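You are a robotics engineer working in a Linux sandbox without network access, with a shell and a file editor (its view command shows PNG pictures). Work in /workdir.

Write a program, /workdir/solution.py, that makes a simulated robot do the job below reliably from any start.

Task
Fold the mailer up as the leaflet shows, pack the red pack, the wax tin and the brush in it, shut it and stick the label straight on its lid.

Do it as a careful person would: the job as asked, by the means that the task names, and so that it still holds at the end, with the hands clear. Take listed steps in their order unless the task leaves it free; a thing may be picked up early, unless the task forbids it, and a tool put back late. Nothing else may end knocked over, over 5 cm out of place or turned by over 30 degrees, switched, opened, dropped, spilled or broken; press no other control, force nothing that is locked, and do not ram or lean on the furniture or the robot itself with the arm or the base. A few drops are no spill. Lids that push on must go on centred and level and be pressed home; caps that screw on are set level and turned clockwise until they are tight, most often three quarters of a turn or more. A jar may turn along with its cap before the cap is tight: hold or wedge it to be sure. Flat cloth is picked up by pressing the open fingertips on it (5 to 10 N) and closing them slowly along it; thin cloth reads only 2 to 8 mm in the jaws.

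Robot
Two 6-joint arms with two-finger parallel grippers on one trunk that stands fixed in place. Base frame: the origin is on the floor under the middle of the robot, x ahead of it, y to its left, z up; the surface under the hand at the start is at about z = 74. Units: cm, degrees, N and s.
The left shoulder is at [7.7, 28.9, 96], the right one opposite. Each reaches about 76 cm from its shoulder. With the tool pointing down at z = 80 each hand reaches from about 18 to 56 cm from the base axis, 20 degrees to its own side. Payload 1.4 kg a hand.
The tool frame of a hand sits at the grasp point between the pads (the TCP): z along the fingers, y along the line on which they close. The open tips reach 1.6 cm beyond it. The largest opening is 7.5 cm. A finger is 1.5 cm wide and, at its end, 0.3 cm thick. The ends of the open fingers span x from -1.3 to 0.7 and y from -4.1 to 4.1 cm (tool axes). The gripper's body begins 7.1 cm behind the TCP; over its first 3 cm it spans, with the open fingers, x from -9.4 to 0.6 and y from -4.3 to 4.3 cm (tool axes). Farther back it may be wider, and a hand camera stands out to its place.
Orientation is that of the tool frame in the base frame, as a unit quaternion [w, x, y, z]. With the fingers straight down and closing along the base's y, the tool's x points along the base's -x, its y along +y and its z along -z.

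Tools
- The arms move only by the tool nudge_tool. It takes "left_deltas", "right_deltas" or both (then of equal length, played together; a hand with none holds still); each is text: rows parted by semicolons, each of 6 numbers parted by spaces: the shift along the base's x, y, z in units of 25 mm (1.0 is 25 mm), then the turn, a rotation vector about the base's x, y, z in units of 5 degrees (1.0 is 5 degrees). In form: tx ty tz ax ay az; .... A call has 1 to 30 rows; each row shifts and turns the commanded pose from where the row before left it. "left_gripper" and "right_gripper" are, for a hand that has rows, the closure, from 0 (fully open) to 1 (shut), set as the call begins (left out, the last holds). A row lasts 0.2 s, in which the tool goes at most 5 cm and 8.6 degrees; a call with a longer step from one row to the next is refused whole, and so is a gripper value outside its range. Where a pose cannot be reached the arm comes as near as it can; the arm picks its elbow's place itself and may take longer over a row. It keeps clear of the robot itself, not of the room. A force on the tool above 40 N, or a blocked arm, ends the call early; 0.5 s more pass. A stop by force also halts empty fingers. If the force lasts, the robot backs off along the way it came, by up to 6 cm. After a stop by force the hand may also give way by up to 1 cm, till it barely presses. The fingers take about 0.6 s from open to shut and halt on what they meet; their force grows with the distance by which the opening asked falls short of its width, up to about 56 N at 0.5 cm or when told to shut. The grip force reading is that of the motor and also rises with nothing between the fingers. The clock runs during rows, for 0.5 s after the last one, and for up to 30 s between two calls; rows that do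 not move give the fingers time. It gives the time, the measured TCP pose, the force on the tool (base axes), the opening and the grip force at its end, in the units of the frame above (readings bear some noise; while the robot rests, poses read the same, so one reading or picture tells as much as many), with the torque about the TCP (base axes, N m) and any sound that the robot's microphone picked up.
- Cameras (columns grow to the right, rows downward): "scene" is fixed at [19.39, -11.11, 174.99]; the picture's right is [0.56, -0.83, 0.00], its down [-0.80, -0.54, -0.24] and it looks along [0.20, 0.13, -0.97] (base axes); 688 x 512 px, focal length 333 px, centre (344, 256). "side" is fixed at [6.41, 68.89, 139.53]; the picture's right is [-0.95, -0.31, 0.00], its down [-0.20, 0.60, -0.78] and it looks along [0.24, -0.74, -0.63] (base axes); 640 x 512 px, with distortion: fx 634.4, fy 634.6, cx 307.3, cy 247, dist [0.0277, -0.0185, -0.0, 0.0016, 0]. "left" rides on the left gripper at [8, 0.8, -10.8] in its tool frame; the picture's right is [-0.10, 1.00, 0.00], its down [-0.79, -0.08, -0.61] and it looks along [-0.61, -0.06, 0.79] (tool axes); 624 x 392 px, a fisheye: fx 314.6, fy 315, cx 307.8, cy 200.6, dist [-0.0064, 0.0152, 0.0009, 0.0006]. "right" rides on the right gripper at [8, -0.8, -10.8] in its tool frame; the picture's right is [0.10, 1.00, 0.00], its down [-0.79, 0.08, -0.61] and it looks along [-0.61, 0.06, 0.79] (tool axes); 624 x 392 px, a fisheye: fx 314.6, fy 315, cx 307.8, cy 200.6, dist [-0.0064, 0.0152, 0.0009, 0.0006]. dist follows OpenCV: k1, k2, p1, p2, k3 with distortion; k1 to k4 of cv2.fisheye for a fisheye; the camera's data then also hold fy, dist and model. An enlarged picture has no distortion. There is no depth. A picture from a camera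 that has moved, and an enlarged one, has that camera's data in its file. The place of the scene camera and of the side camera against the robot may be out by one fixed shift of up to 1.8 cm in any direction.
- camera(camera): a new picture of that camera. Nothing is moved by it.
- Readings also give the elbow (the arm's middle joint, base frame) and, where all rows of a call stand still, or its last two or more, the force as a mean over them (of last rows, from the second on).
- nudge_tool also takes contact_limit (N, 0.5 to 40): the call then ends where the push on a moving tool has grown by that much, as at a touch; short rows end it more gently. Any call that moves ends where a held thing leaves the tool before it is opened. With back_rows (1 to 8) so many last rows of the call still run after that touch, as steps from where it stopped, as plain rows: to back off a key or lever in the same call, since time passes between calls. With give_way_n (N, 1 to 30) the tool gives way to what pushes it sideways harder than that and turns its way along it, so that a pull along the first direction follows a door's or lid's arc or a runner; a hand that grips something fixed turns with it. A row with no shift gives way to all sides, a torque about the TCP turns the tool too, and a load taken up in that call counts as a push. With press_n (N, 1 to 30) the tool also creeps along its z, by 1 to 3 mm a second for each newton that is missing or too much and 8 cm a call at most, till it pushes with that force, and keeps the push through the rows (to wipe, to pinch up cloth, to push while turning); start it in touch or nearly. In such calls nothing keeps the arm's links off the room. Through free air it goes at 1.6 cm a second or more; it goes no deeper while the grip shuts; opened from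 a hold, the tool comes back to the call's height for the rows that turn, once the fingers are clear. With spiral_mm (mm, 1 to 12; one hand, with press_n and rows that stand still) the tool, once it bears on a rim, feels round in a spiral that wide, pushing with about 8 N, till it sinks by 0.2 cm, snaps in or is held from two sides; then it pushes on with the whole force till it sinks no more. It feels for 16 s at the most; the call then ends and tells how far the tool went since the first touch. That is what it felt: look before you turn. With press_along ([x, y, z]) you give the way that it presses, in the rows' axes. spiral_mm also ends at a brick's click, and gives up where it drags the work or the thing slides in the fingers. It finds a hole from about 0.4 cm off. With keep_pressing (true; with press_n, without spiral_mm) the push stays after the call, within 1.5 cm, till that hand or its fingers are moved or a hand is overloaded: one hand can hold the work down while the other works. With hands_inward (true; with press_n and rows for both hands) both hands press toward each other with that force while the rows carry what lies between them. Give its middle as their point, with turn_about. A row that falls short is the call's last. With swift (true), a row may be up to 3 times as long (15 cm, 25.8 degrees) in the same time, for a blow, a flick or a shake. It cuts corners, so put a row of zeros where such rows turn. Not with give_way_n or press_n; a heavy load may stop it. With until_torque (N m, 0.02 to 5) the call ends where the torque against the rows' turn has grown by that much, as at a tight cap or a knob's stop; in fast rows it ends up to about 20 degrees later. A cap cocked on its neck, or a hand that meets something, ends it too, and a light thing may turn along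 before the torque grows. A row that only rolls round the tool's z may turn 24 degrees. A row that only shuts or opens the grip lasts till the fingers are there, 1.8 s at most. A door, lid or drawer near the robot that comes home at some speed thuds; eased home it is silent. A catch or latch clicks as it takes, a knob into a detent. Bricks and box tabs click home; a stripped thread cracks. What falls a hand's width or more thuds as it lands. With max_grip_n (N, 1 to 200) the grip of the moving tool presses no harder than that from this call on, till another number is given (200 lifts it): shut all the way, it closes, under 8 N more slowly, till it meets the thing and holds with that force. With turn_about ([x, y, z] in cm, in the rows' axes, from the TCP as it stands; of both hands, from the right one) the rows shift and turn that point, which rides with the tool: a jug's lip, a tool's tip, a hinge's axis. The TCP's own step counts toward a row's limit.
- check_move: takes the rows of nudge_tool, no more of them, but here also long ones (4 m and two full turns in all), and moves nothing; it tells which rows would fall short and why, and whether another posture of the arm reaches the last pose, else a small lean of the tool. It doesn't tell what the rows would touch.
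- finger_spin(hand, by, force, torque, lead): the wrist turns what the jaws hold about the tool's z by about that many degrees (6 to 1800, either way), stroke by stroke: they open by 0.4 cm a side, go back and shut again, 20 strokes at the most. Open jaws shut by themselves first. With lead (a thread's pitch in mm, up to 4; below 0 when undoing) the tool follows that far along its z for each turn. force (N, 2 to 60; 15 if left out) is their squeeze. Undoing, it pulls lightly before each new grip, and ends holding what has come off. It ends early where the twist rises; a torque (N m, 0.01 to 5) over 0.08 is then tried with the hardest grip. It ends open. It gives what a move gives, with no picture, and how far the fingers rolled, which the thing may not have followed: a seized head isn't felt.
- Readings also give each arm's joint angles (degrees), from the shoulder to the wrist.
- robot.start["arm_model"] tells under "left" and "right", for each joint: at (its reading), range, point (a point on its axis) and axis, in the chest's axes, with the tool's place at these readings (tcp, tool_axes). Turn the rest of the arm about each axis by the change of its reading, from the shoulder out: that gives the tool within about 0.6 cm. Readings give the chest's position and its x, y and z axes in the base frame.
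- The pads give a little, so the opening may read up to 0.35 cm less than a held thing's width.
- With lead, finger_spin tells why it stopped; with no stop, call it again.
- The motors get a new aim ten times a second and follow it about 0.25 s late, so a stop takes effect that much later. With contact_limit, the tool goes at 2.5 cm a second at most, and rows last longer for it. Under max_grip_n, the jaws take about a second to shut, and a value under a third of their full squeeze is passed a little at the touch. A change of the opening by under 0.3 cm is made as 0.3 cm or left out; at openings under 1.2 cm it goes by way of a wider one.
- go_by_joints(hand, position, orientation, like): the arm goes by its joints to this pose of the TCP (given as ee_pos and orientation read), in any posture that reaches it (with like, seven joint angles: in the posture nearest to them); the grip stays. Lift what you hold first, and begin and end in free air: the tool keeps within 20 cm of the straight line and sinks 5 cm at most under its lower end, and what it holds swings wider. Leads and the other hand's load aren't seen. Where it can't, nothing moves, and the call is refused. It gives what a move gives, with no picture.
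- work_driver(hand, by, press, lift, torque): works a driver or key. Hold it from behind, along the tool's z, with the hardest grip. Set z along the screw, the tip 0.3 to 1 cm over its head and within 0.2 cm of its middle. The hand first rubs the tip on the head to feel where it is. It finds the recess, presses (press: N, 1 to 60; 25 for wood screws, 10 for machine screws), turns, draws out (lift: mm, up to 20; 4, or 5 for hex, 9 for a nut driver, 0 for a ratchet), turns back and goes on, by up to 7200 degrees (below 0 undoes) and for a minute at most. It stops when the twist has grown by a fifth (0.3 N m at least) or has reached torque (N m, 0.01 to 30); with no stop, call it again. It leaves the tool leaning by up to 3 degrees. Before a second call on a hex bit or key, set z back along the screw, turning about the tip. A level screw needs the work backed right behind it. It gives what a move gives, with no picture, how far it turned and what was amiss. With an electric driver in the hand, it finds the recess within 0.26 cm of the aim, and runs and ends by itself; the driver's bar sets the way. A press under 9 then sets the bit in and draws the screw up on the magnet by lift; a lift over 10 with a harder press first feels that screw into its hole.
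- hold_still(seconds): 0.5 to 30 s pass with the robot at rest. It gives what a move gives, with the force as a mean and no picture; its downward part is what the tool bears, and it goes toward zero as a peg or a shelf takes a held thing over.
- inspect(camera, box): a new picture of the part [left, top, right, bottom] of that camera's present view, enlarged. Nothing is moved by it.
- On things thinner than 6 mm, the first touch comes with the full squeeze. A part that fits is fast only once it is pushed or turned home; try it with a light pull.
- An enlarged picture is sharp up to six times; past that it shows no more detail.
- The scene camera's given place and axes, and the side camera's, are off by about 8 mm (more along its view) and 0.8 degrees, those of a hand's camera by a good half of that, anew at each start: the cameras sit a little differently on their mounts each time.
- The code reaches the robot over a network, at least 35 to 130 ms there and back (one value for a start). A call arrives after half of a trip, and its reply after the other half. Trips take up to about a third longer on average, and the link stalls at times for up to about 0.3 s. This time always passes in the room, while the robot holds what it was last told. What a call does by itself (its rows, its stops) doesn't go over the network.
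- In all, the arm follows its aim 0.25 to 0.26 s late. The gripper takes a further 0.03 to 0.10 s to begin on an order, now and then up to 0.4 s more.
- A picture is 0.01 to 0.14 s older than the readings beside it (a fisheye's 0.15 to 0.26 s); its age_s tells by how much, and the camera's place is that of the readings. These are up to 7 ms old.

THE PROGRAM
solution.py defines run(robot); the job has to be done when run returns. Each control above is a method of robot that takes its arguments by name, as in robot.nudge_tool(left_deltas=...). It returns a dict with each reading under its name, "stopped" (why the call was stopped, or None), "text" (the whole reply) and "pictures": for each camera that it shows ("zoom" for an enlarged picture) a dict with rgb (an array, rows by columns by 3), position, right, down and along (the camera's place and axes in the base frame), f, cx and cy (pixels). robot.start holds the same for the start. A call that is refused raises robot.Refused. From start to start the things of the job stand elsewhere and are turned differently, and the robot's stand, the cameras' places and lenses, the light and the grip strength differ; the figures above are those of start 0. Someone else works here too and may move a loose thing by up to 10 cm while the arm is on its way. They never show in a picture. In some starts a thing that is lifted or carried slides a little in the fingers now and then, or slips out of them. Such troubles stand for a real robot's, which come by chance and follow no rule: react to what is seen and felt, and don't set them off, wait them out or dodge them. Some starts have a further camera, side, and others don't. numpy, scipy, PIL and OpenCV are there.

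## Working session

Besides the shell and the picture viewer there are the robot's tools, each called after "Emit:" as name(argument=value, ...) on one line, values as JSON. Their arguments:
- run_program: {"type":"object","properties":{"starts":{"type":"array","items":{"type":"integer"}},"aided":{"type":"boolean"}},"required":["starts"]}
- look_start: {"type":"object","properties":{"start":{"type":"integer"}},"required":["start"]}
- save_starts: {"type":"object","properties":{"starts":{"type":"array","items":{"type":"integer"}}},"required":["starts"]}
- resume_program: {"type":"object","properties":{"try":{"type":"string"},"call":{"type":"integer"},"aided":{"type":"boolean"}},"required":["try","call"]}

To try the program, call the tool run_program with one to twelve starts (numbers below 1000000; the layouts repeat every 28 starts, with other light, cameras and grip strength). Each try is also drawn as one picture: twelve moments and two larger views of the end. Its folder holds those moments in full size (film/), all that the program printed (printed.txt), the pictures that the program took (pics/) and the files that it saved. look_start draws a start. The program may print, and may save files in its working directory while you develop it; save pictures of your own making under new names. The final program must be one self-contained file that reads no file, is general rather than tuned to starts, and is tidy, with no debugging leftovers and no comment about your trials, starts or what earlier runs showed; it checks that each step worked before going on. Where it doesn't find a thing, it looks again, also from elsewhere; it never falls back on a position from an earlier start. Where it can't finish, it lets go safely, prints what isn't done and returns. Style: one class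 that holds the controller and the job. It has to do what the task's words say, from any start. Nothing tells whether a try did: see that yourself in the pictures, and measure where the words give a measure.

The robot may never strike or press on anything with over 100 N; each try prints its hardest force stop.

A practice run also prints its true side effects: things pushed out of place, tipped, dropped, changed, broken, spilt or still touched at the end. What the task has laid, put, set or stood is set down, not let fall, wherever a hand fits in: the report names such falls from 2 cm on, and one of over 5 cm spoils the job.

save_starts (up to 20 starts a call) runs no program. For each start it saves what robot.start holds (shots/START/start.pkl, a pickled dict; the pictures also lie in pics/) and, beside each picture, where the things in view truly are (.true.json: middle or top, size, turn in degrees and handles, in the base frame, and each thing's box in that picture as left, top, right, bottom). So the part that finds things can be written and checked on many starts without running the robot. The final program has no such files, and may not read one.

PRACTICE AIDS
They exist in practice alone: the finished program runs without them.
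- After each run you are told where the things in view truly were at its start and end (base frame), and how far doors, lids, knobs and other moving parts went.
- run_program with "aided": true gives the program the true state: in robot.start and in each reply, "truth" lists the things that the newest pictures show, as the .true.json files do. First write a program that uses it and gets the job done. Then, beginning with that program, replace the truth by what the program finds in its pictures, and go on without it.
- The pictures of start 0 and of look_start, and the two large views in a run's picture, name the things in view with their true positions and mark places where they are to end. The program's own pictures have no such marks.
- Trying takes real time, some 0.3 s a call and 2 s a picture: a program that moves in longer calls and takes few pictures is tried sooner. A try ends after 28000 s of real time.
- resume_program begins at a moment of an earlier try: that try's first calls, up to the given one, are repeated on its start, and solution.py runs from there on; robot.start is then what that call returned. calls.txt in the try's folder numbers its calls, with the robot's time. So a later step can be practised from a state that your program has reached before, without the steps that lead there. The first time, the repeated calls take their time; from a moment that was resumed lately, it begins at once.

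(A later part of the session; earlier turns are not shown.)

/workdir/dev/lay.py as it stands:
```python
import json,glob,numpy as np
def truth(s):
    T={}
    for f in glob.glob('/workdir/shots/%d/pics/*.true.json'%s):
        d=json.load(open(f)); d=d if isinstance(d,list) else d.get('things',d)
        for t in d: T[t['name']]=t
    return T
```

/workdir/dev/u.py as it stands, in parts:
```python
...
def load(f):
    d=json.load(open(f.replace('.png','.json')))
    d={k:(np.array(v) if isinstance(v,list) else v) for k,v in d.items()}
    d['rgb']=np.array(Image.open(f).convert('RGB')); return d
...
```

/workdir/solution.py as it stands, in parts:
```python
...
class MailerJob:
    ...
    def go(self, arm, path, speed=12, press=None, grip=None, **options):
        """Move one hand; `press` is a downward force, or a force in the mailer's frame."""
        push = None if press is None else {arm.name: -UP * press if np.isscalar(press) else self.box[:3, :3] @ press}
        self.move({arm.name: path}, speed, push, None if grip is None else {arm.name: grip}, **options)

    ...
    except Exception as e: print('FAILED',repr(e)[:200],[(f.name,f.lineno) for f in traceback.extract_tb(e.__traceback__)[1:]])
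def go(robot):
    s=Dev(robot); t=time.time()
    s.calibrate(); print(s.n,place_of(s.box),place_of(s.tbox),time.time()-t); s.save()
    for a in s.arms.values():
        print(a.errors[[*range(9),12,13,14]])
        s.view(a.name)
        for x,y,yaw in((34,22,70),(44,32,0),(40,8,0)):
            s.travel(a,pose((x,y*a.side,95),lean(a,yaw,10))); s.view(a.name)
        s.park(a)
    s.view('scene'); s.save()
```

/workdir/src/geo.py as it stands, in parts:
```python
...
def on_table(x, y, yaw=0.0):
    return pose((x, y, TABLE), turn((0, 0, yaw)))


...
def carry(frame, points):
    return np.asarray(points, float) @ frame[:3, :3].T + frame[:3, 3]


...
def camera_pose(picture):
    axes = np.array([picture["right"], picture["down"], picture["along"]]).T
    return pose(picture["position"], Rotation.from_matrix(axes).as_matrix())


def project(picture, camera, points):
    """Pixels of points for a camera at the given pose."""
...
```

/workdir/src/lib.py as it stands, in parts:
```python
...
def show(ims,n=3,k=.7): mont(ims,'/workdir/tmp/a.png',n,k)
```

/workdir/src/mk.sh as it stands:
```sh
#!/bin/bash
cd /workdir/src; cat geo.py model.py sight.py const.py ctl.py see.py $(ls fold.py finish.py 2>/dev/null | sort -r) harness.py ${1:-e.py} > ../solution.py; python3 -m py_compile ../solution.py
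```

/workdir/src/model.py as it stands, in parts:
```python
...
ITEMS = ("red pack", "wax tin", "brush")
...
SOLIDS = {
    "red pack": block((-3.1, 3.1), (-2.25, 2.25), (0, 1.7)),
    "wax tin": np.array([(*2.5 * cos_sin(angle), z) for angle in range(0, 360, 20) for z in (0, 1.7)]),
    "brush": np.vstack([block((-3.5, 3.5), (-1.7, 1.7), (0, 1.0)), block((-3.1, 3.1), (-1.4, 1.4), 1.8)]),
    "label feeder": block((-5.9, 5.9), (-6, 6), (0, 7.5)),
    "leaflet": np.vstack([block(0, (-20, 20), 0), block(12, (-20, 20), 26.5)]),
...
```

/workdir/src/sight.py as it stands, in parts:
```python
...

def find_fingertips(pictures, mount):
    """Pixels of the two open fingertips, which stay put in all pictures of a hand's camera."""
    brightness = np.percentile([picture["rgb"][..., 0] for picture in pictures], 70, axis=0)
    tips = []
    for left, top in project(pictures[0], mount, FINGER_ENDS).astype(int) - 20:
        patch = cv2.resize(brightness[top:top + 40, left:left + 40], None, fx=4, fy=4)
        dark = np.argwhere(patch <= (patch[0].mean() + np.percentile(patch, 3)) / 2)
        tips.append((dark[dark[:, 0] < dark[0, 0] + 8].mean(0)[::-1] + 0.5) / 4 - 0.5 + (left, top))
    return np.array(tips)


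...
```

View /workdir/start0/pics/000_side.png

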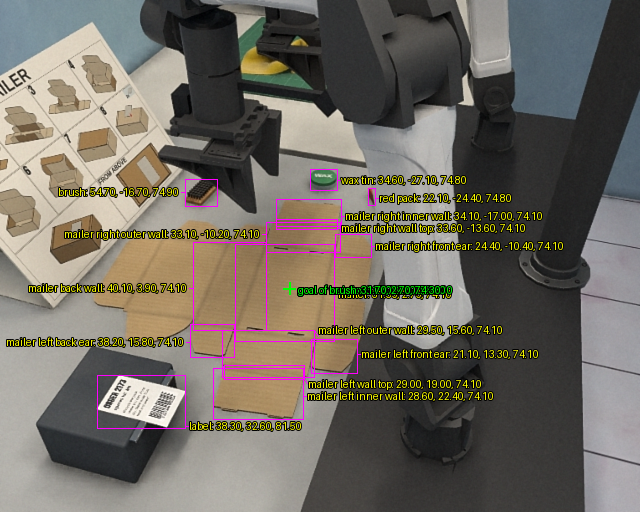

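```bash
cd /workdir; python3 - <<'E'
import glob,re
r='091'; out=[]
while r:
    f=glob.glob(f'/workdir/runs/{r}*')[0]; t=open(f+'/solution.py').read(); g=t[t.rindex('def go(robot)'):]
    m=re.search(r"\('(\d\d\d)[^']*', ?(\d+)\)",g); out.append((f,g)); r=m[1] if m else None
for f,g in out[::-1]: print('#####',f[14:]); print(g)
E
cat runs/094_start1/calls.txt | tail -5 | cut -c1-200
```

```text
##### 023_start11
def go(robot):
    b=X(robot); b.box=b.true_box; L,R=b.left,b.right; k=.53
    for a,o in((L,R),(R,L)):
        s=a.side; b.park(o); b.up(a,1+5*(s<0)); n=a.name+' back ear'
        b.pinch(a,(8,s*9.5,0),(0,s,0),5.15,O(a,0,10)); a0=b.ang(n,a.name); b.box=b.true_box
        b.go(a,b.P((8,s*15,7),O(a,0,25,25)))
        b.hold(o,(3,-s*7),O(o,20,20,15))
        a1=min(170,84/k); b.sweep(a,(8.5,s*9.5,0),(0,s,0),5.15,O(a,0,25,30),O(a,0,25,5),a0,a1); a1=b.things['mailer '+n]['now']
        k=b.ang(n,a.name)/a1; print(n,a0,a1,k*a1,k); b.box=b.true_box
    b.save('ears')
    b.go(R,b.P((-8,-6,12),O(R,90,5)))
    b.up(L,8); b.park(L)
    b.pinch(R,(-5.65,-5,0),(-1,0,0),6.25,O(R,90,8)); a0=b.ang('front wall'); b.box=b.true_box
    b.go(R,b.P((-10,-6,8),O(R,90,25)))
    b.hold(L,(4,5),O(L,70,35,0))
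    b.sweep(R,(-5.65,-6,0),(-1,0,0),6.25,O(R,90,30,-8),O(R,90,30,0),a0,min(170,88/k),w=4); b.see('front %s'%a0); b.save('front')

##### 030_start11
def go(robot):
    b=X(robot,('023',49)); L,R=b.left,b.right
    b.up(R,6); b.park(L); b.go(R,b.P((-8,-5,8),O(R,90,0)))
    for i in range(3):
        ok=b.pinch(R,(-5.65,-6.5,0),(-1,0,0),6.25,O(R,90,18),by=38); b.see('front','right')
        if ok: break
    b.hold(L,(-1.5,6),O(L,70,35,0),12)
    b.sweep(R,(-5.65,-6,0),(-1,0,0),6.25,O(R,90,30,-12),O(R,90,30,0),14,100,w=4); b.see('front','right')
    b.up(L,2); b.hold(L,(3.5,6),O(L,70,35,0),3)
    b.sweep(R,(-5.65,-6,0),(-1,0,0),6.25,O(R,90,30,-8),O(R,90,30,0),48,176,w=4); b.see('front','right'); b.save('front')
    b.air_ear(R); b.see('ear','right'); b.save('rear')
    b.up(L,9); b.hold(R,(0,-3),O(R,70,35,0),10)
    b.air_ear(L); b.see('ear','left','side'); b.save('lear')

##### 036_start11
def go(robot):
    b=X(robot,('030',79)); L,R=b.left,b.right; b.see('','right')
    for i in range(5):
        a=b.things['mailer front wall']['now']
        if a>84: break
        b.lever(R,(-5.65,-6.5,0),(-1,0,0),6.25,O(R,90,25),a); b.see('rest','right')

##### 037_start11
def go(robot):
    b=X(robot,('036',95)); L,R=b.left,b.right; b.see('','right')
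    for i in range(5):
        a=b.things['mailer front wall']['now']
        if a>84: break
        b.lever(R,(-5.65,-6.5,0),(-1,0,0),6.25,O(R,90,25),a); b.see('rest','right')

##### 039_start11
def go(robot):
    b=X(robot,('037',113)); L,R=b.left,b.right; b.see('','right')
    b.slide(R,35,6,0); b.see('slid','right')
    b.grip_fold(R,(-5.65,-5,.15),(-1,0,0),O(R,90,35)); b.see('rest','right'); need(b,'front wall',70)
    b.hold(L,(0,3),O(L,70,35,0),10)
    b.air_ear(R); b.see('ear','right'); b.save('rear')
    b.up(L,9); b.go(L,b.P((-8,10,12),O(L,90,40))); b.hold(R,(0,-3),O(R,70,35,0),10)
    b.air_ear(L); b.see('ear','left','side'); b.save('lear')

##### 040_start11
def go(robot):
    b=X(robot,('039',131)); L,R=b.left,b.right; b.see('','right')
    b.go(R,b.P((-9,-11,11),O(R,90,40))); b.hold_front(L)
    b.air_ear(R); b.see('ear','right'); b.save('rear'); need(b,'right front ear',60)
    b.let_go(L); b.go(L,b.P((-9,11,12),O(L,90,40))); b.hold_front(R,3.5)
    b.air_ear(L); b.see('ear','left','side'); b.save('lear'); need(b,'left front ear',60)
    b.let_go(R); b.park(L); b.go(R,b.P((-2,-20,12),O(R,0,20))); b.see('','right','side')
    for i in range(3):
        ok=b.pinch(R,(0,-16.8,0),(0,-1,0),6.0,O(R,0,20),by=45); b.see('inner','right')
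        if ok: break
    b.save('pinched'); b.park(R); b.go(L,b.P((4,10,12),O(L,0,12))); b.raise_back(L)

##### 044_start11
def go(robot):
    b=X(robot,('040',186)); L,R=b.left,b.right; b.see('','right'); b.park(R)
    for A,B in ((L,R),(R,L)):
        b.hold(B,(3,B.side*3),O(B,60,30),13); b.go(A,b.P((8,A.side*13,10),O(A,0,20,5))); b.flatten(A,(8,A.side*9.5,0),(0,A.side,0),5.15,O(A,0,20,5)); b.park(A); b.park(B); b.see('',A.name)
    b.go(R,b.P((4,-10,12),O(R,0,20))); b.raise_back(R,0,48,52,90,88); b.see('','right')
    b.go(L,b.P((0,12,14),O(L,0,20)))
    b.raise_back(L,48,90,47,90,78,then=lambda:(b.back_off(R,3,4),b.park(R))); b.see('','right'); b.save('held')
    b.roll_over(R); b.see('','right'); b.save('creased'); b.tuck_in(R)

##### 054_start11
def go(robot):
    b=X(robot,('044',245)); L,R=b.left,b.right; b.see('','right'); cams=('right','left'); sd=-1
    G=b.P((3.2,-9.2,2.9),O(R,0,33))
    b.go(R,G@pose((0,0,-7)),grip=3.5,within=.25); b.go(R,G,speed=6); b.jaws(R,0); b.go(R,G,push=-UP*6)
    b.back_off(L); b.see('over',*cams)
    b.both_ears(L); b.back_off(R); b.up(R,4); b.see('held',*cams); b.fe('left'); b.save('held')
    b.go(R,b.P((0,-22,13),O(R,0,20,30)))
    b.roll_over(R); b.see('','right'); b.save('creased'); b.tuck_in(R)

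##### 056_start11
def go(robot):
    b=X(robot,('054',255)); L,R=b.left,b.right; b.see('','right'); cams=('right','left'); sd=-1
    for u in (.5,0,-.5,-1):
        b.both_ears(L,38,u)
        if b.ang('front wall')>84 or carry(inverse(b.true_box),b.things['mailer left front ear']['centre'])[0]>-3.5: break
        b.back_off(L); b.see('',*cams)
    b.back_off(R); b.up(R,4); b.see('held',*cams); b.fe('left'); b.save('held')
    b.go(R,b.P((0,-22,13),O(R,0,20,30)))
    b.roll_over(R); b.see('','right'); b.save('creased'); b.tuck_in(R)

##### 057_start11
def go(robot):
    b=X(robot,('056',276)); L,R=b.left,b.right; b.see('','right'); cams=('right','left'); sd=-1
    b.back_off(R); b.up(R,4); b.see('held',*cams); b.fe('left'); b.save('held')
    b.go(R,b.P((0,-22,13),O(R,0,20,30)))
    b.roll_over(R); b.see('','right'); b.save('creased'); b.tuck_in(R)
    b.jaws(R,0,rest=8); b.tr('full %.2f'%R.width,*cams); print(b.reply['text'][:150])
    b.jaws(R,4); b.tr('open','right','left')

##### 058_start11
def go(robot):
    b=X(robot,('057',317)); L,R=b.left,b.right; b.see('','right'); cams=('right',); sd=-1
    P=lambda v,z,roll,w=1,p=32:b.P((0,sd*v,z),O(R,0,p,roll),(.3,sd*w/2,1.55))
    for r in (4,8,12,16,8,0,-5):
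        b.go(R,P(10,2,r),rest=4); b.tr('r%d w%.2f'%(r,R.width),*cams)
    b.go(R,P(10,2,0)); b.jaws(R,0,max_grip_n=200); b.tr('full %.2f'%R.width,*cams)
    b.jaws(R,4); b.tr('open','right','left')

##### 059_start11
def go(robot):
    b=X(robot,('058',338)); L,R=b.left,b.right; b.see('','right'); cams=('right',); sd=-1
    b.back_off(L); b.up(L,5); b.see('free','left','side','right')
    G=lambda:b.P((0,-9.5,2.6),O(R,0,30))
    b.go(R,G(),within=.2); b.jaws(R,0); b.box=pose((37,-4,TABLE)); b.go(R,G(),speed=5,push=-UP*2); b.go(R,G(),push=-UP*8)
    b.go(L,b.P((-2,20,12),O(L,0,20))); b.see('','left','side')
    for i in range(3):
        ok=b.pinch(L,(0,16.8,0),(0,1,0),6.0,O(L,0,20),by=45); b.see('inner','left')
        if ok: break
    b.roll_over(L); b.see('','left'); b.save('creased'); b.tuck_in(L); b.save('latched')
    b.up(L,8); b.let_go(R); b.park(L); b.park(R); b.see('free','side','left','right','scene'); b.save('free')

##### 062_start11
def go(robot):
    b=X(robot,('059',354)); L,R=b.left,b.right; b.see('','right'); cams=('right',); sd=-1
    b.roll_over(L); b.see('','left'); b.save('creased'); b.tuck_in(L); b.save('latched')
    b.up(L,8); b.let_go(R); b.park(L); b.park(R); b.see('free','side','left','right','scene'); b.save('free')

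##### 064_start11
def go(robot):
    b=s=X(robot,('062',366)); L,R=b.left,b.right; b.see('','left'); cams=('left',); sd=1; arm=L
    P=lambda v,z,roll,w=0,p=30:s.P((0,sd*v,z),O(arm,0,p,roll),(.3,sd*w/2,1.55))
    s.go(arm,[P(10,11.6,35),P(7,10.8,25),P(5,8.5,5)],speed=5); s.tr('pushed',*cams)
    s.go(arm,P(4.7,7.7,0,-5.6),grip=5.6,speed=3); s.tr('opened',*cams)
    for w,z in ((5.5,6.2),(5.3,5.2),(4.8,4),(3.9,3.1),(2.9,2.4),(2,2.1),(0,2)):
        o=s.urge(arm,P(10,z,0,max(w,1)),grip=w,max_grip_n=25); s.tr(o+' w%.2f'%arm.width,*cams)
    for r in (12,-6,0):
        s.go(arm,P(10,2,r,1),speed=3,rest=4); s.tr('r%d w%.2f'%(r,arm.width),arm.name)
    s.jaws(arm,4,max_grip_n=200); s.tr('open',*cams); b.save('latched')
    b.up(L,8); b.let_go(R); b.see('free','side','left','right','scene'); b.save('free')

##### 066_start11
def go(robot):
    b=s=X(robot,('064',369)); L,R=b.left,b.right; b.see('','left'); cams=('left',); sd=1; arm=L
    P=lambda v,z,roll,w=0,p=30:s.P((0,sd*v,z),O(arm,0,p,roll),(.3,sd*w/2,1.55))
    for v,z in ((4.4,6.6),(4.4,5.3),(4.9,4.2),(5.6,3.3)):
        o=s.urge(arm,P(v,z,18)); s.tr(o,*cams)
    s.go(arm,[P(4.9,4.5,18),P(5,8,18),P(9,10.5,25),P(17,10.5,30)],speed=6); s.see('rest',*cams); b.save('creased')
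    w=5
    s.go(arm,P(21,7,35,w),grip=w); s.go(arm,P(17,4,35,w),within=.25)
    s.go(arm,[P(13.5,4.2,35,w),P(11.2,5,30,w),P(9.9,4.6,20,w)],speed=5); s.see('over',*cams)
    for w,z in ((4.7,4.2),(3.9,3.2),(2.9,2.5),(2,2.1),(0,2)):
        o=s.urge(arm,P(10,z,0,max(w,1)),grip=w,max_grip_n=25); s.tr(o+' w%.2f'%arm.width,*cams)
    for r in (12,-6,0):
        s.go(arm,P(10,2,r,1),speed=3,rest=4); s.tr('r%d w%.2f'%(r,arm.width),arm.name)
    s.jaws(arm,4,max_grip_n=200); s.tr('open',*cams); b.save('latched')
    b.up(L,8); b.let_go(R); b.see('free','side','left','right','scene'); b.save('free')

##### 067_start11
def go(robot):
    b=s=X(robot,('066',382)); L,R=b.left,b.right; b.see('','left'); cams=('left',); sd=1; arm=L
    P=lambda v,z,roll,w=0,p=16:s.P((-2.3,sd*v,z),O(arm,0,p,roll),(.3,sd*w/2,1.55))
    w=5
    s.go(arm,P(21,7,35,w),grip=w); s.go(arm,P(17,4,35,w),within=.25)
    s.go(arm,[P(13.5,4.2,35,w),P(11.2,5,30,w),P(9.9,4.6,20,w)],speed=5); s.see('over',*cams)
    for w,z in ((4.7,4.2),(3.9,3.3),(2.9,2.8),(2,2.6),(0,2.6)):
        o=s.urge(arm,P(10,z,0,max(w,1)),grip=w,max_grip_n=14); s.tr(o+' w%.2f'%arm.width,*cams)
    b.save('clamped')
    for z in (2,1.4,.8):
        o=s.urge(arm,P(10,z,0,1),26); s.tr(o+' w%.2f'%arm.width,*cams)
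    s.go(arm,s.where(arm)); s.jaws(arm,4,max_grip_n=200); s.tr('open',*cams); b.save('latched')
    b.up(L,8); b.let_go(R); b.see('free','side','left','right','scene'); b.save('free')

##### 068_start11
def go(robot):
    b=s=X(robot,('067',398)); L,R=b.left,b.right; b.see('','left'); cams=('left',); sd=1; arm=L
    P=lambda v,z,roll,w=0,p=16:s.P((-2.3,sd*v,z),O(arm,0,p,roll),(.3,sd*w/2,1.55))
    for r in (8,0):
        s.go(arm,P(10,2.7,r,1),speed=3,rest=4,grip=0,max_grip_n=25); s.tr('r%d w%.2f'%(r,arm.width),arm.name)
    s.jaws(arm,0,max_grip_n=12); b.save('clamped')
    for z in (2.2,1.7,1.2):
        o=s.urge(arm,P(10,z,0,1),24); s.tr(o+' w%.2f'%arm.width,*cams)
    s.go(arm,s.where(arm)); s.jaws(arm,4,max_grip_n=200); s.tr('open',*cams); b.save('latched')
    b.up(L,8); b.let_go(R); b.see('free','side','left','right','scene'); b.save('free')
    for arm in (L,R):
        Q=lambda v,z,p=8:b.P((-.7,arm.side*v,z),O(arm,90,p))
        b.go(arm,Q(9.3,9),grip=3,within=.2); b.go(arm,Q(9.3,7.3),within=.2)
        for F in (10,25):
            b.go(arm,Q(9.3,6.7),push=(0,0,-F),speed=3); b.tr('F%d'%F,arm.name); b.show('',[arm.name])
        b.up(arm,4); b.go(arm,Q(18,12)); b.tr('free',arm.name,'side')

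##### 069_start11
def go(robot):
    b=s=X(robot,('068',457)); L,R=b.left,b.right; b.see('','side','scene')
    b.go(L,[b.P((-4,18,14),O(L,30,30)),b.P((-4,24,20),O(L,60,35))])
    b.go(R,b.P((-2,-20,16),O(R,0,30)))
    for name,v,w in (('red pack',5,4.5),('wax tin',-.6,5),('brush',-5.6,3.4)):
        t=b.things.pop(name); h=(t['yaw']+180)%180-90 if name!='wax tin' else 14
        c=vec(*t['centre'][:2],74); Rr=Rz(h)@Ry(-32)@DOWN
        G=lambda z:pose(c+UP*z-Rr@vec(-.25,0,1.3),Rr)
        b.go(R,[G(12),G(4)],grip=7.5,within=.2); b.go(R,G(.95),speed=5,within=.2); b.jaws(R,0,max_grip_n=10,rest=8); print(name,R.width)
        Q=lambda z:b.P((.5,v,z),O(R,0,32),(-.25,0,1.3))
        b.go(R,[G(3),G(10),b.P((-2,-18,10),O(R,0,32)),b.P((-2,v,10),O(R,0,32)),Q(8.5)],within=.2); b.go(R,Q(2),speed=6,within=.2); b.go(R,Q(1.15),speed=3)
        b.jaws(R,R.width+1,max_grip_n=200); b.tr('set','right'); b.go(R,[Q(8),b.P((-2,v,10),O(R,0,32)),b.P((-2,-18,10),O(R,0,32))]); b.see('','side','scene'); print(b.things.pop(name,None))
        b.save(name)

##### 072_start11
def go(robot):
    b=s=X(robot,('069',480)); L,R=b.left,b.right; b.see('','side','scene'); b.things.pop('red pack',0)
    for name,v,w in (('wax tin',-.6,5),('brush',-5.6,3.4)):
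        t=b.things.pop(name); h=(t['yaw']+180)%180-90 if name!='wax tin' else 14
        c=vec(*t['centre'][:2],74); Rr=Rz(h)@Ry(-32)@DOWN
        G=lambda z:pose(c+UP*z-Rr@vec(-.25,0,1.3),Rr)
        b.travel(R,G(4),7.5,within=.2); b.go(R,G(.95),speed=5,within=.2); b.jaws(R,0,max_grip_n=10,rest=8); print(name,R.width)
        Q=lambda z:b.P((.3,v,z),O(R,0,32),(-.25,0,1.3))
        b.go(R,G(5)); b.travel(R,Q(9),extra=2,within=.2); b.go(R,Q(2),speed=6,within=.2); b.go(R,Q(1.15),speed=3)
        b.jaws(R,R.width+1,max_grip_n=200); b.tr('set','right'); b.go(R,Q(9)); b.see('','right','scene'); print(b.things.pop(name,None))
        b.save(name)
    def hold_top(arm):
        P=lambda z:b.P((5.65,arm.side*4.5,z),O(arm,90,35))
        b.travel(arm,P(25),4,max_grip_n=200,within=.25); b.go(arm,P(19.8)); b.jaws(arm,0,max_grip_n=30)
    def wing(arm):
        sd=arm.side; R=O(arm,90,55); w=4.6; tip=(-.5,np.sign(R[0,1])*w/2*-1,1.55); P=lambda u,v,z=12.3:s.P((u,sd*v,z),R,tip)
        s.travel(arm,P(8.5,11.5),w,max_grip_n=200,within=.3)
        s.go(arm,[P(5,11.5),P(3,10.7),P(2.5,8.7),P(2.9,7),P(3.3,6.1)],speed=5); s.tr('swept',arm.name,'side','scene')
        s.jaws(arm,0,max_grip_n=20); s.tr('pinched %.2f'%arm.width,arm.name,'side','scene')
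        s.jaws(arm,w,max_grip_n=200); s.go(arm,[P(2.9,8.5),P(2.9,12)],speed=8); s.tr('rest',arm.name,'side','scene')
    b.travel(R,b.P((0,-22,18),O(R,70,45))); b.see('','side','scene','right'); b.save('packed')
    hold_top(L); b.save('held'); wing(R); b.let_go(L,h=6); b.travel(L,b.P((2,22,20),O(L,80,45))); b.see('','side','scene'); b.save('wing')
    hold_top(R); wing(L); b.save('wings')

##### 073_start11
def go(robot):
    b=s=X(robot,('072',524)); L,R=b.left,b.right; b.see('','side','scene'); b.things.pop('red pack',0); b.things.pop('brush',0)
    for name,v,w in (('wax tin',-.3,5),):
        t=b.things.pop(name); h=(t['yaw']+180)%180-90 if name!='wax tin' else 14
        c=vec(*t['centre'][:2],74); Rr=Rz(h)@Ry(-32)@DOWN
        G=lambda z:pose(c+UP*z-Rr@vec(-.25,0,1.3),Rr)
        b.travel(R,G(4),7.5,within=.2); b.go(R,G(.95),speed=5); b.jaws(R,0,max_grip_n=25,rest=8); print(name,R.width)
        Q=lambda z:b.P((.3,v,z),O(R,0,32),(-.25,0,1.3))
        b.go(R,G(5)); b.travel(R,Q(9),extra=2,within=.2); b.go(R,Q(2),speed=6); b.go(R,Q(1.15),speed=3)
        b.jaws(R,R.width+1,max_grip_n=200); b.tr('set','right'); b.go(R,Q(9)); b.see('','right','scene'); print(b.things.pop(name,None))
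        b.save(name)
    b.travel(R,b.P((0,-22,18),O(R,70,45))); b.see('','side','scene','right'); b.save('packed')
    hold_top(b,L); b.see('','right'); b.save('held'); wing(b,R); b.let_go(L,h=6); b.travel(L,b.P((2,22,20),O(L,80,45))); b.see('','side','scene','left'); b.save('wing')
    hold_top(b,R); b.see('','left'); wing(b,L); b.save('wings')

##### 075_start11
def go(robot):
    b=s=X(robot,('073',547)); L,R=b.left,b.right; b.see('','side','scene','right')
    hold_top(b,R); wing(b,L); b.let_go(R,h=6); b.travel(R,b.P((2,-22,20),O(R,80,45))); b.see('','side','scene','right'); b.save('wing')
    def both():
        b.let_go(L,h=6); b.save('stack'); tuck(b,L); b.save('tuck')
    hold_top(b,L); wing(b,R,66,both); b.travel(R,b.P((2,-24,20),O(R,80,45))); b.see('','side','scene','right'); b.save('creased')
    shut(b,L); b.save('shut')

##### 078_start11
def go(robot):
    b=s=X(robot,('075',599)); L,R=b.left,b.right; b.see('','side','scene','right')
    tuck(b,L); b.save('tuck'); b.back_off(R,5.4,7); b.travel(R,b.P((2,-24,20),O(R,80,45))); b.see('','side','scene','right'); b.save('creased'); need(b,'tuck flap',55)
    shut(b,L); b.save('shut')

##### 079_start11
def go(robot):
    b=s=X(robot,('078',613)); L,R=b.left,b.right; b.see('','side','scene','right')
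    shut(b,L,R); b.save('shut')

##### 081_start11
def go(robot):
    b=s=X(robot,('079',659)); L,R=b.left,b.right; b.see('','side','scene','right'); arm=L; d=3.3; th=116
    cams=('left','side','scene'); Rr=O(arm,90,32); w=4; tip=(.3,-np.sign(Rr[0,1])*w/2,1.55)
    B=lambda u,z:s.P((u,-1,z),O(R,90,35),(.3,4.05,1.55))
    s.travel(R,B(8.5,4),7.5,within=.3); s.go(R,B(6.5,4),speed=4); s.see('stop',*cams); s.save('stop')
    P=lambda t,e=th:s.P(carry(panel_frame('tuck flap',{'back wall':90,'lid':t,'tuck flap':e}),(22.6+d,arm.side*.5,0)),Ry(-max(0,t-33)*.6)@Rr,tip)
    for t in (42,49,55,61,66,71):
        n=panel_frame('tuck flap',{'back wall':90,'lid':t,'tuck flap':th})[:3,:3]@vec(1.5,0,6.5)
        s.go(arm,P(t),push=n,speed=3); s.tr('t%d'%t,*cams)
    s.save('in'); need(s,'tuck flap',95)
    G=s.where(arm); s.go(arm,pose((-.5,0,-1))@G,push=-UP*4,speed=3); s.tr('down',*cams)
    Z=lambda u,z:s.P((u,.5,z),Rr,(.3,np.sign(Rr[0,1])*5.5/2,1.55)); print(carry(inverse(s.box)@s.where(arm),(.3,np.sign(Rr[0,1])*2,1.55)))
    s.go(arm,Z(-.5,7.2),grip=5.5,push=-UP*5,speed=3); s.tr('down',*cams)
    s.up(arm,5); s.see('free',*cams); s.travel(R,s.P((5,-22,15),O(R,70,35)))
    need(s,'tuck flap',88)
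    Q=lambda z:s.P((-3.5,0,z),O(arm,30,20))
    s.travel(arm,Q(13),0); s.go(arm,Q(6.8),speed=4)
    for F in (4,10,16): s.go(arm,Q(6.6),push=-UP*F); s.tr('F%d'%F,*cams)
    s.up(arm,8); s.see('free',*cams); s.robot.hold_still(seconds=20); s.see('later',*cams); s.save('shut')

##### 087_start11
def go(robot):
    b=s=X(robot,('081',732)); L,R=b.left,b.right; b.see('','side','scene')
    Q=lambda a,z:b.P((0,a.side*8.5,z),O(a,30-a.side*15,20,18),(.3,0,1.55))
    for a in(L,R): b.travel(a,Q(a,9),0)
    F={h:-UP*6 for h in HANDS}
    b.move({a.name:Q(a,6.6) for a in(L,R)},speed=3,push=F); path={h:[] for h in HANDS}
    for y in np.linspace(3,-30,6):
        b.box=pose((40,-2.8,74),Rz(y))
        for a in(L,R): path[a.name].append(Q(a,6.6))
    b.move(path,speed=4,push=F); b.move({a.name:Q(a,7.2) for a in(L,R)},speed=3); b.move({a.name:Q(a,11) for a in(L,R)}); b.see('turned','side','scene'); b.save('turned')
    b.travel(R,b.P((3,-17,8),O(R,100,25)),7.5)
    t=b.things.pop('label'); F=pose(t['centre'],Rz(t['yaw']+90)); Rr=H(0,65,-15,-1)
    P=lambda x,z:F@pose(vec(x,0,z)-Rr@TIP,Rr)
    b.travel(L,P(-3.8,3),4,within=.2); b.go(L,P(-3.5,-.8),speed=4)
    b.go(L,P(-3.1,0),speed=3,grip=0,max_grip_n=30,rest=6); b.cam('left')
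    b.go(L,[P(-2.6,2),P(-1,5),P(1,10)],speed=3); b.cam('left'); b.save('lifted')
    for dip in (40,50,60):
        if all(b.postures(L,b.P((-1.5,0,z),H(0,dip,-15,-1))) is not None for z in(7,16)): break
    print(dip)
    P=lambda u,z:b.P((u,0,6.6+z),H(0,dip,-15,-1))
    def look(tag):
        b.cam('left'); b.cam('right'); b.zoom('right',(0,0,9),9); t=b.things['label']; print(tag,b.n,L.width,b.reply['left_force'],carry(inverse(b.true_box),t['centre']),t['yaw']+90,t['tilt'],t['foot_top_z'])
    b.travel(L,P(-.8,9),extra=2,within=.2); look('above'); b.save('above')
    b.go(L,P(-.8,5.5),speed=4); look('5')
    b.go(L,P(-1.2,3.5),speed=3); look('3.5')
    b.go(L,P(-1.8,2),speed=3); look('2')
    b.go(L,P(-2.2,.6),speed=3); look('.6'); b.save('down')

##### 088_start11
def go(robot):
    b=s=X(robot,('087',750)); L,R=b.left,b.right; b.see('','side','scene')
    Q=lambda u,z:b.P((u,-8,z),O(R,30,10),(.3,0,1.55))
    b.travel(R,Q(7.5,10),0); b.go(R,[Q(7.5,4),Q(-2.5,4)],speed=5); b.go(R,[Q(0,4),Q(0,10)]); b.see('turned','side','scene'); b.save('turned')
    b.travel(R,pose((36,-22,84),O(R,70,25)),7.5)
    for dip in (40,50,60,70,80):
        if all(b.postures(L,b.P((-1.5,0,z),H(0,dip,-15,-1))) is not None for z in(7,16)): break
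    print(dip)
    P=lambda u,z:b.P((u,0,6.6+z),H(0,dip,-15,-1))
    def look(tag):
        b.cam('left'); b.cam('right'); b.zoom('right',(0,0,9),9); t=b.things['label']; print(tag,b.n,L.width,b.reply['left_force'],carry(inverse(b.true_box),t['centre']),t['yaw']+90,t['tilt'],t['foot_top_z'])
    b.travel(L,P(-.8,9),extra=2,within=.2); look('above'); b.save('above')
    b.go(L,P(-.8,5.5),speed=4); look('5')
    b.go(L,P(-1.2,3.5),speed=3); look('3.5')
    b.go(L,P(-1.8,2),speed=3); look('2')
    b.go(L,P(-2.2,.6),speed=3); look('.6'); b.save('down')

##### 089_start11
def go(robot):
    b=s=X(robot,('088',758)); L,R=b.left,b.right; b.see('','side','scene')
    for dip in (40,50,60,70,80):
        if all(b.postures(L,b.P((-1.5,0,z),H(0,dip,-15,-1))) is not None for z in(7,16)): break
    print(dip)
    P=lambda u,z:b.P((u,0,6.6+z),H(0,dip,-15,-1))
    def look(tag):
        b.cam('left'); b.cam('right'); b.zoom('right',(0,0,9),9); t=b.things['label']; print(tag,b.n,L.width,b.reply['left_force'],carry(inverse(b.true_box),t['centre']),t['yaw']+90,t['tilt'],t['foot_top_z'])
    b.travel(L,P(-.8,9),extra=2,within=.2); look('above'); b.save('above')
    b.go(L,P(-.8,5.5),speed=4); look('5')
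    b.go(L,P(-1.2,3.5),speed=3); look('3.5')
    b.go(L,P(-1.8,2),speed=3); look('2')
    b.go(L,P(-2.2,.6),speed=3); look('.6'); b.save('down')

##### 091_start11
def go(robot):
    b=s=X(robot,('089',782)); L,R=b.left,b.right; b.see('','side','scene','left','right')
    P=lambda u,z:b.P((u,0,6.6+z),H(0,40,-15,-1))
    def look(tag):
        b.zoom('side',(0,0,8),8); b.cam('left'); b.cam('right'); t=b.things['label']; print(tag,b.n,L.width,b.reply['left_force'],carry(inverse(b.true_box),t['centre']),t['yaw']+90,t['tilt'],t['foot_top_z'])
    Q=lambda u,v,z:b.P((u,v,6.45+z),Ry(15)@O(R,80,30),(.3,0,1.55))
    b.travel(R,Q(3.4,-.3,3),0,within=.2); b.go(R,Q(3.4,-.3,0),push=-UP*6,speed=3); b.show('',['right']); look('held')
    b.jaws(L,1.4,max_grip_n=200); look('open')
    b.go(L,P(-3.6,1.2),speed=2); look('b1')
    b.go(L,P(-5,1.6),speed=2); look('b2')
    b.go(L,P(-7.5,3),speed=2); look('b3'); b.show('',['left']); b.up(L,6)
    for u in (3.4,2,.6,-.8,-2.2,-3.3,4.3):
        b.up(R,1); b.go(R,Q(u,-.3,1.2)); b.go(R,Q(u,-.3,0),push=-UP*6,speed=3)
    b.up(R,5); look('dabbed')
    b.see('','side','scene'); print(b.things['label'])

76 150.8 s camera
77 154.0 s nudge_tool
78 154.1 s camera
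79 158.6 s nudge_tool
80 158.7 s camera
```

```bash
cd /workdir/src; cat > t3.py <<'E'
from lib import *
from lay import truth
ims=[]
for s in range(28):
    T=truth(s); st=pickle.load(open(f'/workdir/shots/{s}/start.pkl','rb')); p=st['pictures']['scene']
    g=np.stack(np.meshgrid(np.arange(85,10,-1/3),np.arange(60,-50,-1/3),74,indexing='ij'),-1)[:,:,0]; q=project(p,camera_pose(p),g).astype(np.float32)
    im=cv2.remap(p['rgb'],q[...,0],q[...,1],1); px=lambda P:np.c_[(60-P[:,1])*3,(85-P[:,0])*3].astype(np.int32)
    for n in SOLIDS:
        if n in T: cv2.polylines(im,[cv2.convexHull(px(carry(on_table(*T[n]['centre'][:2],T[n]['yaw']+90),SOLIDS[n])))],True,(255,0,255))
    cv2.drawMarker(im,tuple(px(np.array([[36,0]]))[0]),(0,0,255))
    cv2.putText(im,str(s),(3,20),0,.7,(255,255,0),2); ims.append(im)
    m=T.get('mailer'); print(s,*[('%s(%.0f %.0f %.0f)'%(n[-6:-4],*T[n]['centre'][:2],(T[n]['yaw']+180)%180-90) if n in T else '-') for n in('mailer','label feeder',*ITEMS)])
show(ims,6,1)
E
python3 t3.py
```

```text
0 ma(31 3 8) - d (22 -24 -56) ax(35 -27 -78) b(55 -17 85)
1 ma(27 -5 -31) - d (24 -35 5) ax(34 -39 -6) b(50 -31 19)
2 ma(25 12 -23) - d (29 -17 47) ax(43 -24 46) b(41 -14 53)
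3 ma(42 9 -4) - d (34 -26 20) ax(61 -17 63) b(46 -23 19)
4 ma(39 8 16) - d (50 -21 -2) ax(29 -23 56) b(61 -29 29)
5 ma(29 11 -4) - d (28 -23 1) ax(39 -20 -83) b(52 -11 25)
6 ma(43 4 -25) - d (37 -37 22) ax(61 -28 19) b(52 -30 32)
7 ma(27 12 21) - d (26 -18 -50) ax(46 -5 -34) b(38 -17 53)
8 ma(31 -2 5) - d (42 -37 60) ax(26 -36 -46) b(50 -27 -63)
9 ma(28 9 27) - d (44 -18 -67) ax(28 -25 85) b(50 -28 -77)
10 ma(38 3 -7) - d (47 -30 -55) ax(58 -20 73) b(28 -33 12)
11 ma(41 4 1) - d (36 -26 74) ax(55 -17 52) b(45 -26 -17)
12 ma(36 -1 -6) - d (53 -36 -3) ax(35 -31 -7) b(65 -18 -8)
13 ma(38 2 27) - d (38 -28 -25) ax(50 -29 58) b(63 -26 -6)
14 ma(27 16 -21) - d (52 -19 -74) ax(34 -13 -85) b(43 -10 -79)
15 ma(34 -0 4) - d (43 -28 -62) ax(51 -22 9) b(60 -20 65)
16 ma(37 -3 5) - d (54 -34 70) ax(42 -31 -28) b(44 -40 -67)
17 ma(33 17 17) - d (43 -17 -24) ax(51 -3 -61) b(51 -18 86)
18 ma(22 -3 -10) - d (42 -22 41) ax(31 -29 -52) b(40 -34 81)
19 ma(30 10 -20) - d (19 -21 52) ax(48 -15 -7) b(34 -24 60)
20 ma(38 14 -6) - d (41 -24 -3) ax(25 -16 -19) b(53 -11 75)
21 ma(38 9 -26) - d (54 -22 -78) ax(37 -20 85) b(25 -23 13)
22 ma(31 9 7) - d (46 -13 -31) ax(42 -23 49) b(67 -11 -2)
23 ma(29 5 34) - d (32 -29 60) ax(53 -10 -36) b(53 -22 30)
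24 ma(30 1 4) - d (40 -26 -8) ax(48 -21 -7) b(62 -15 -49)
25 ma(27 4 -13) - d (28 -27 -45) ax(50 -20 63) b(34 -40 75)
26 ma(33 -1 22) - d (28 -28 -29) ax(62 -11 0) b(53 -15 31)
27 ma(23 -1 -12) - d (35 -28 86) ax(53 -29 18) b(49 -19 -60)
```

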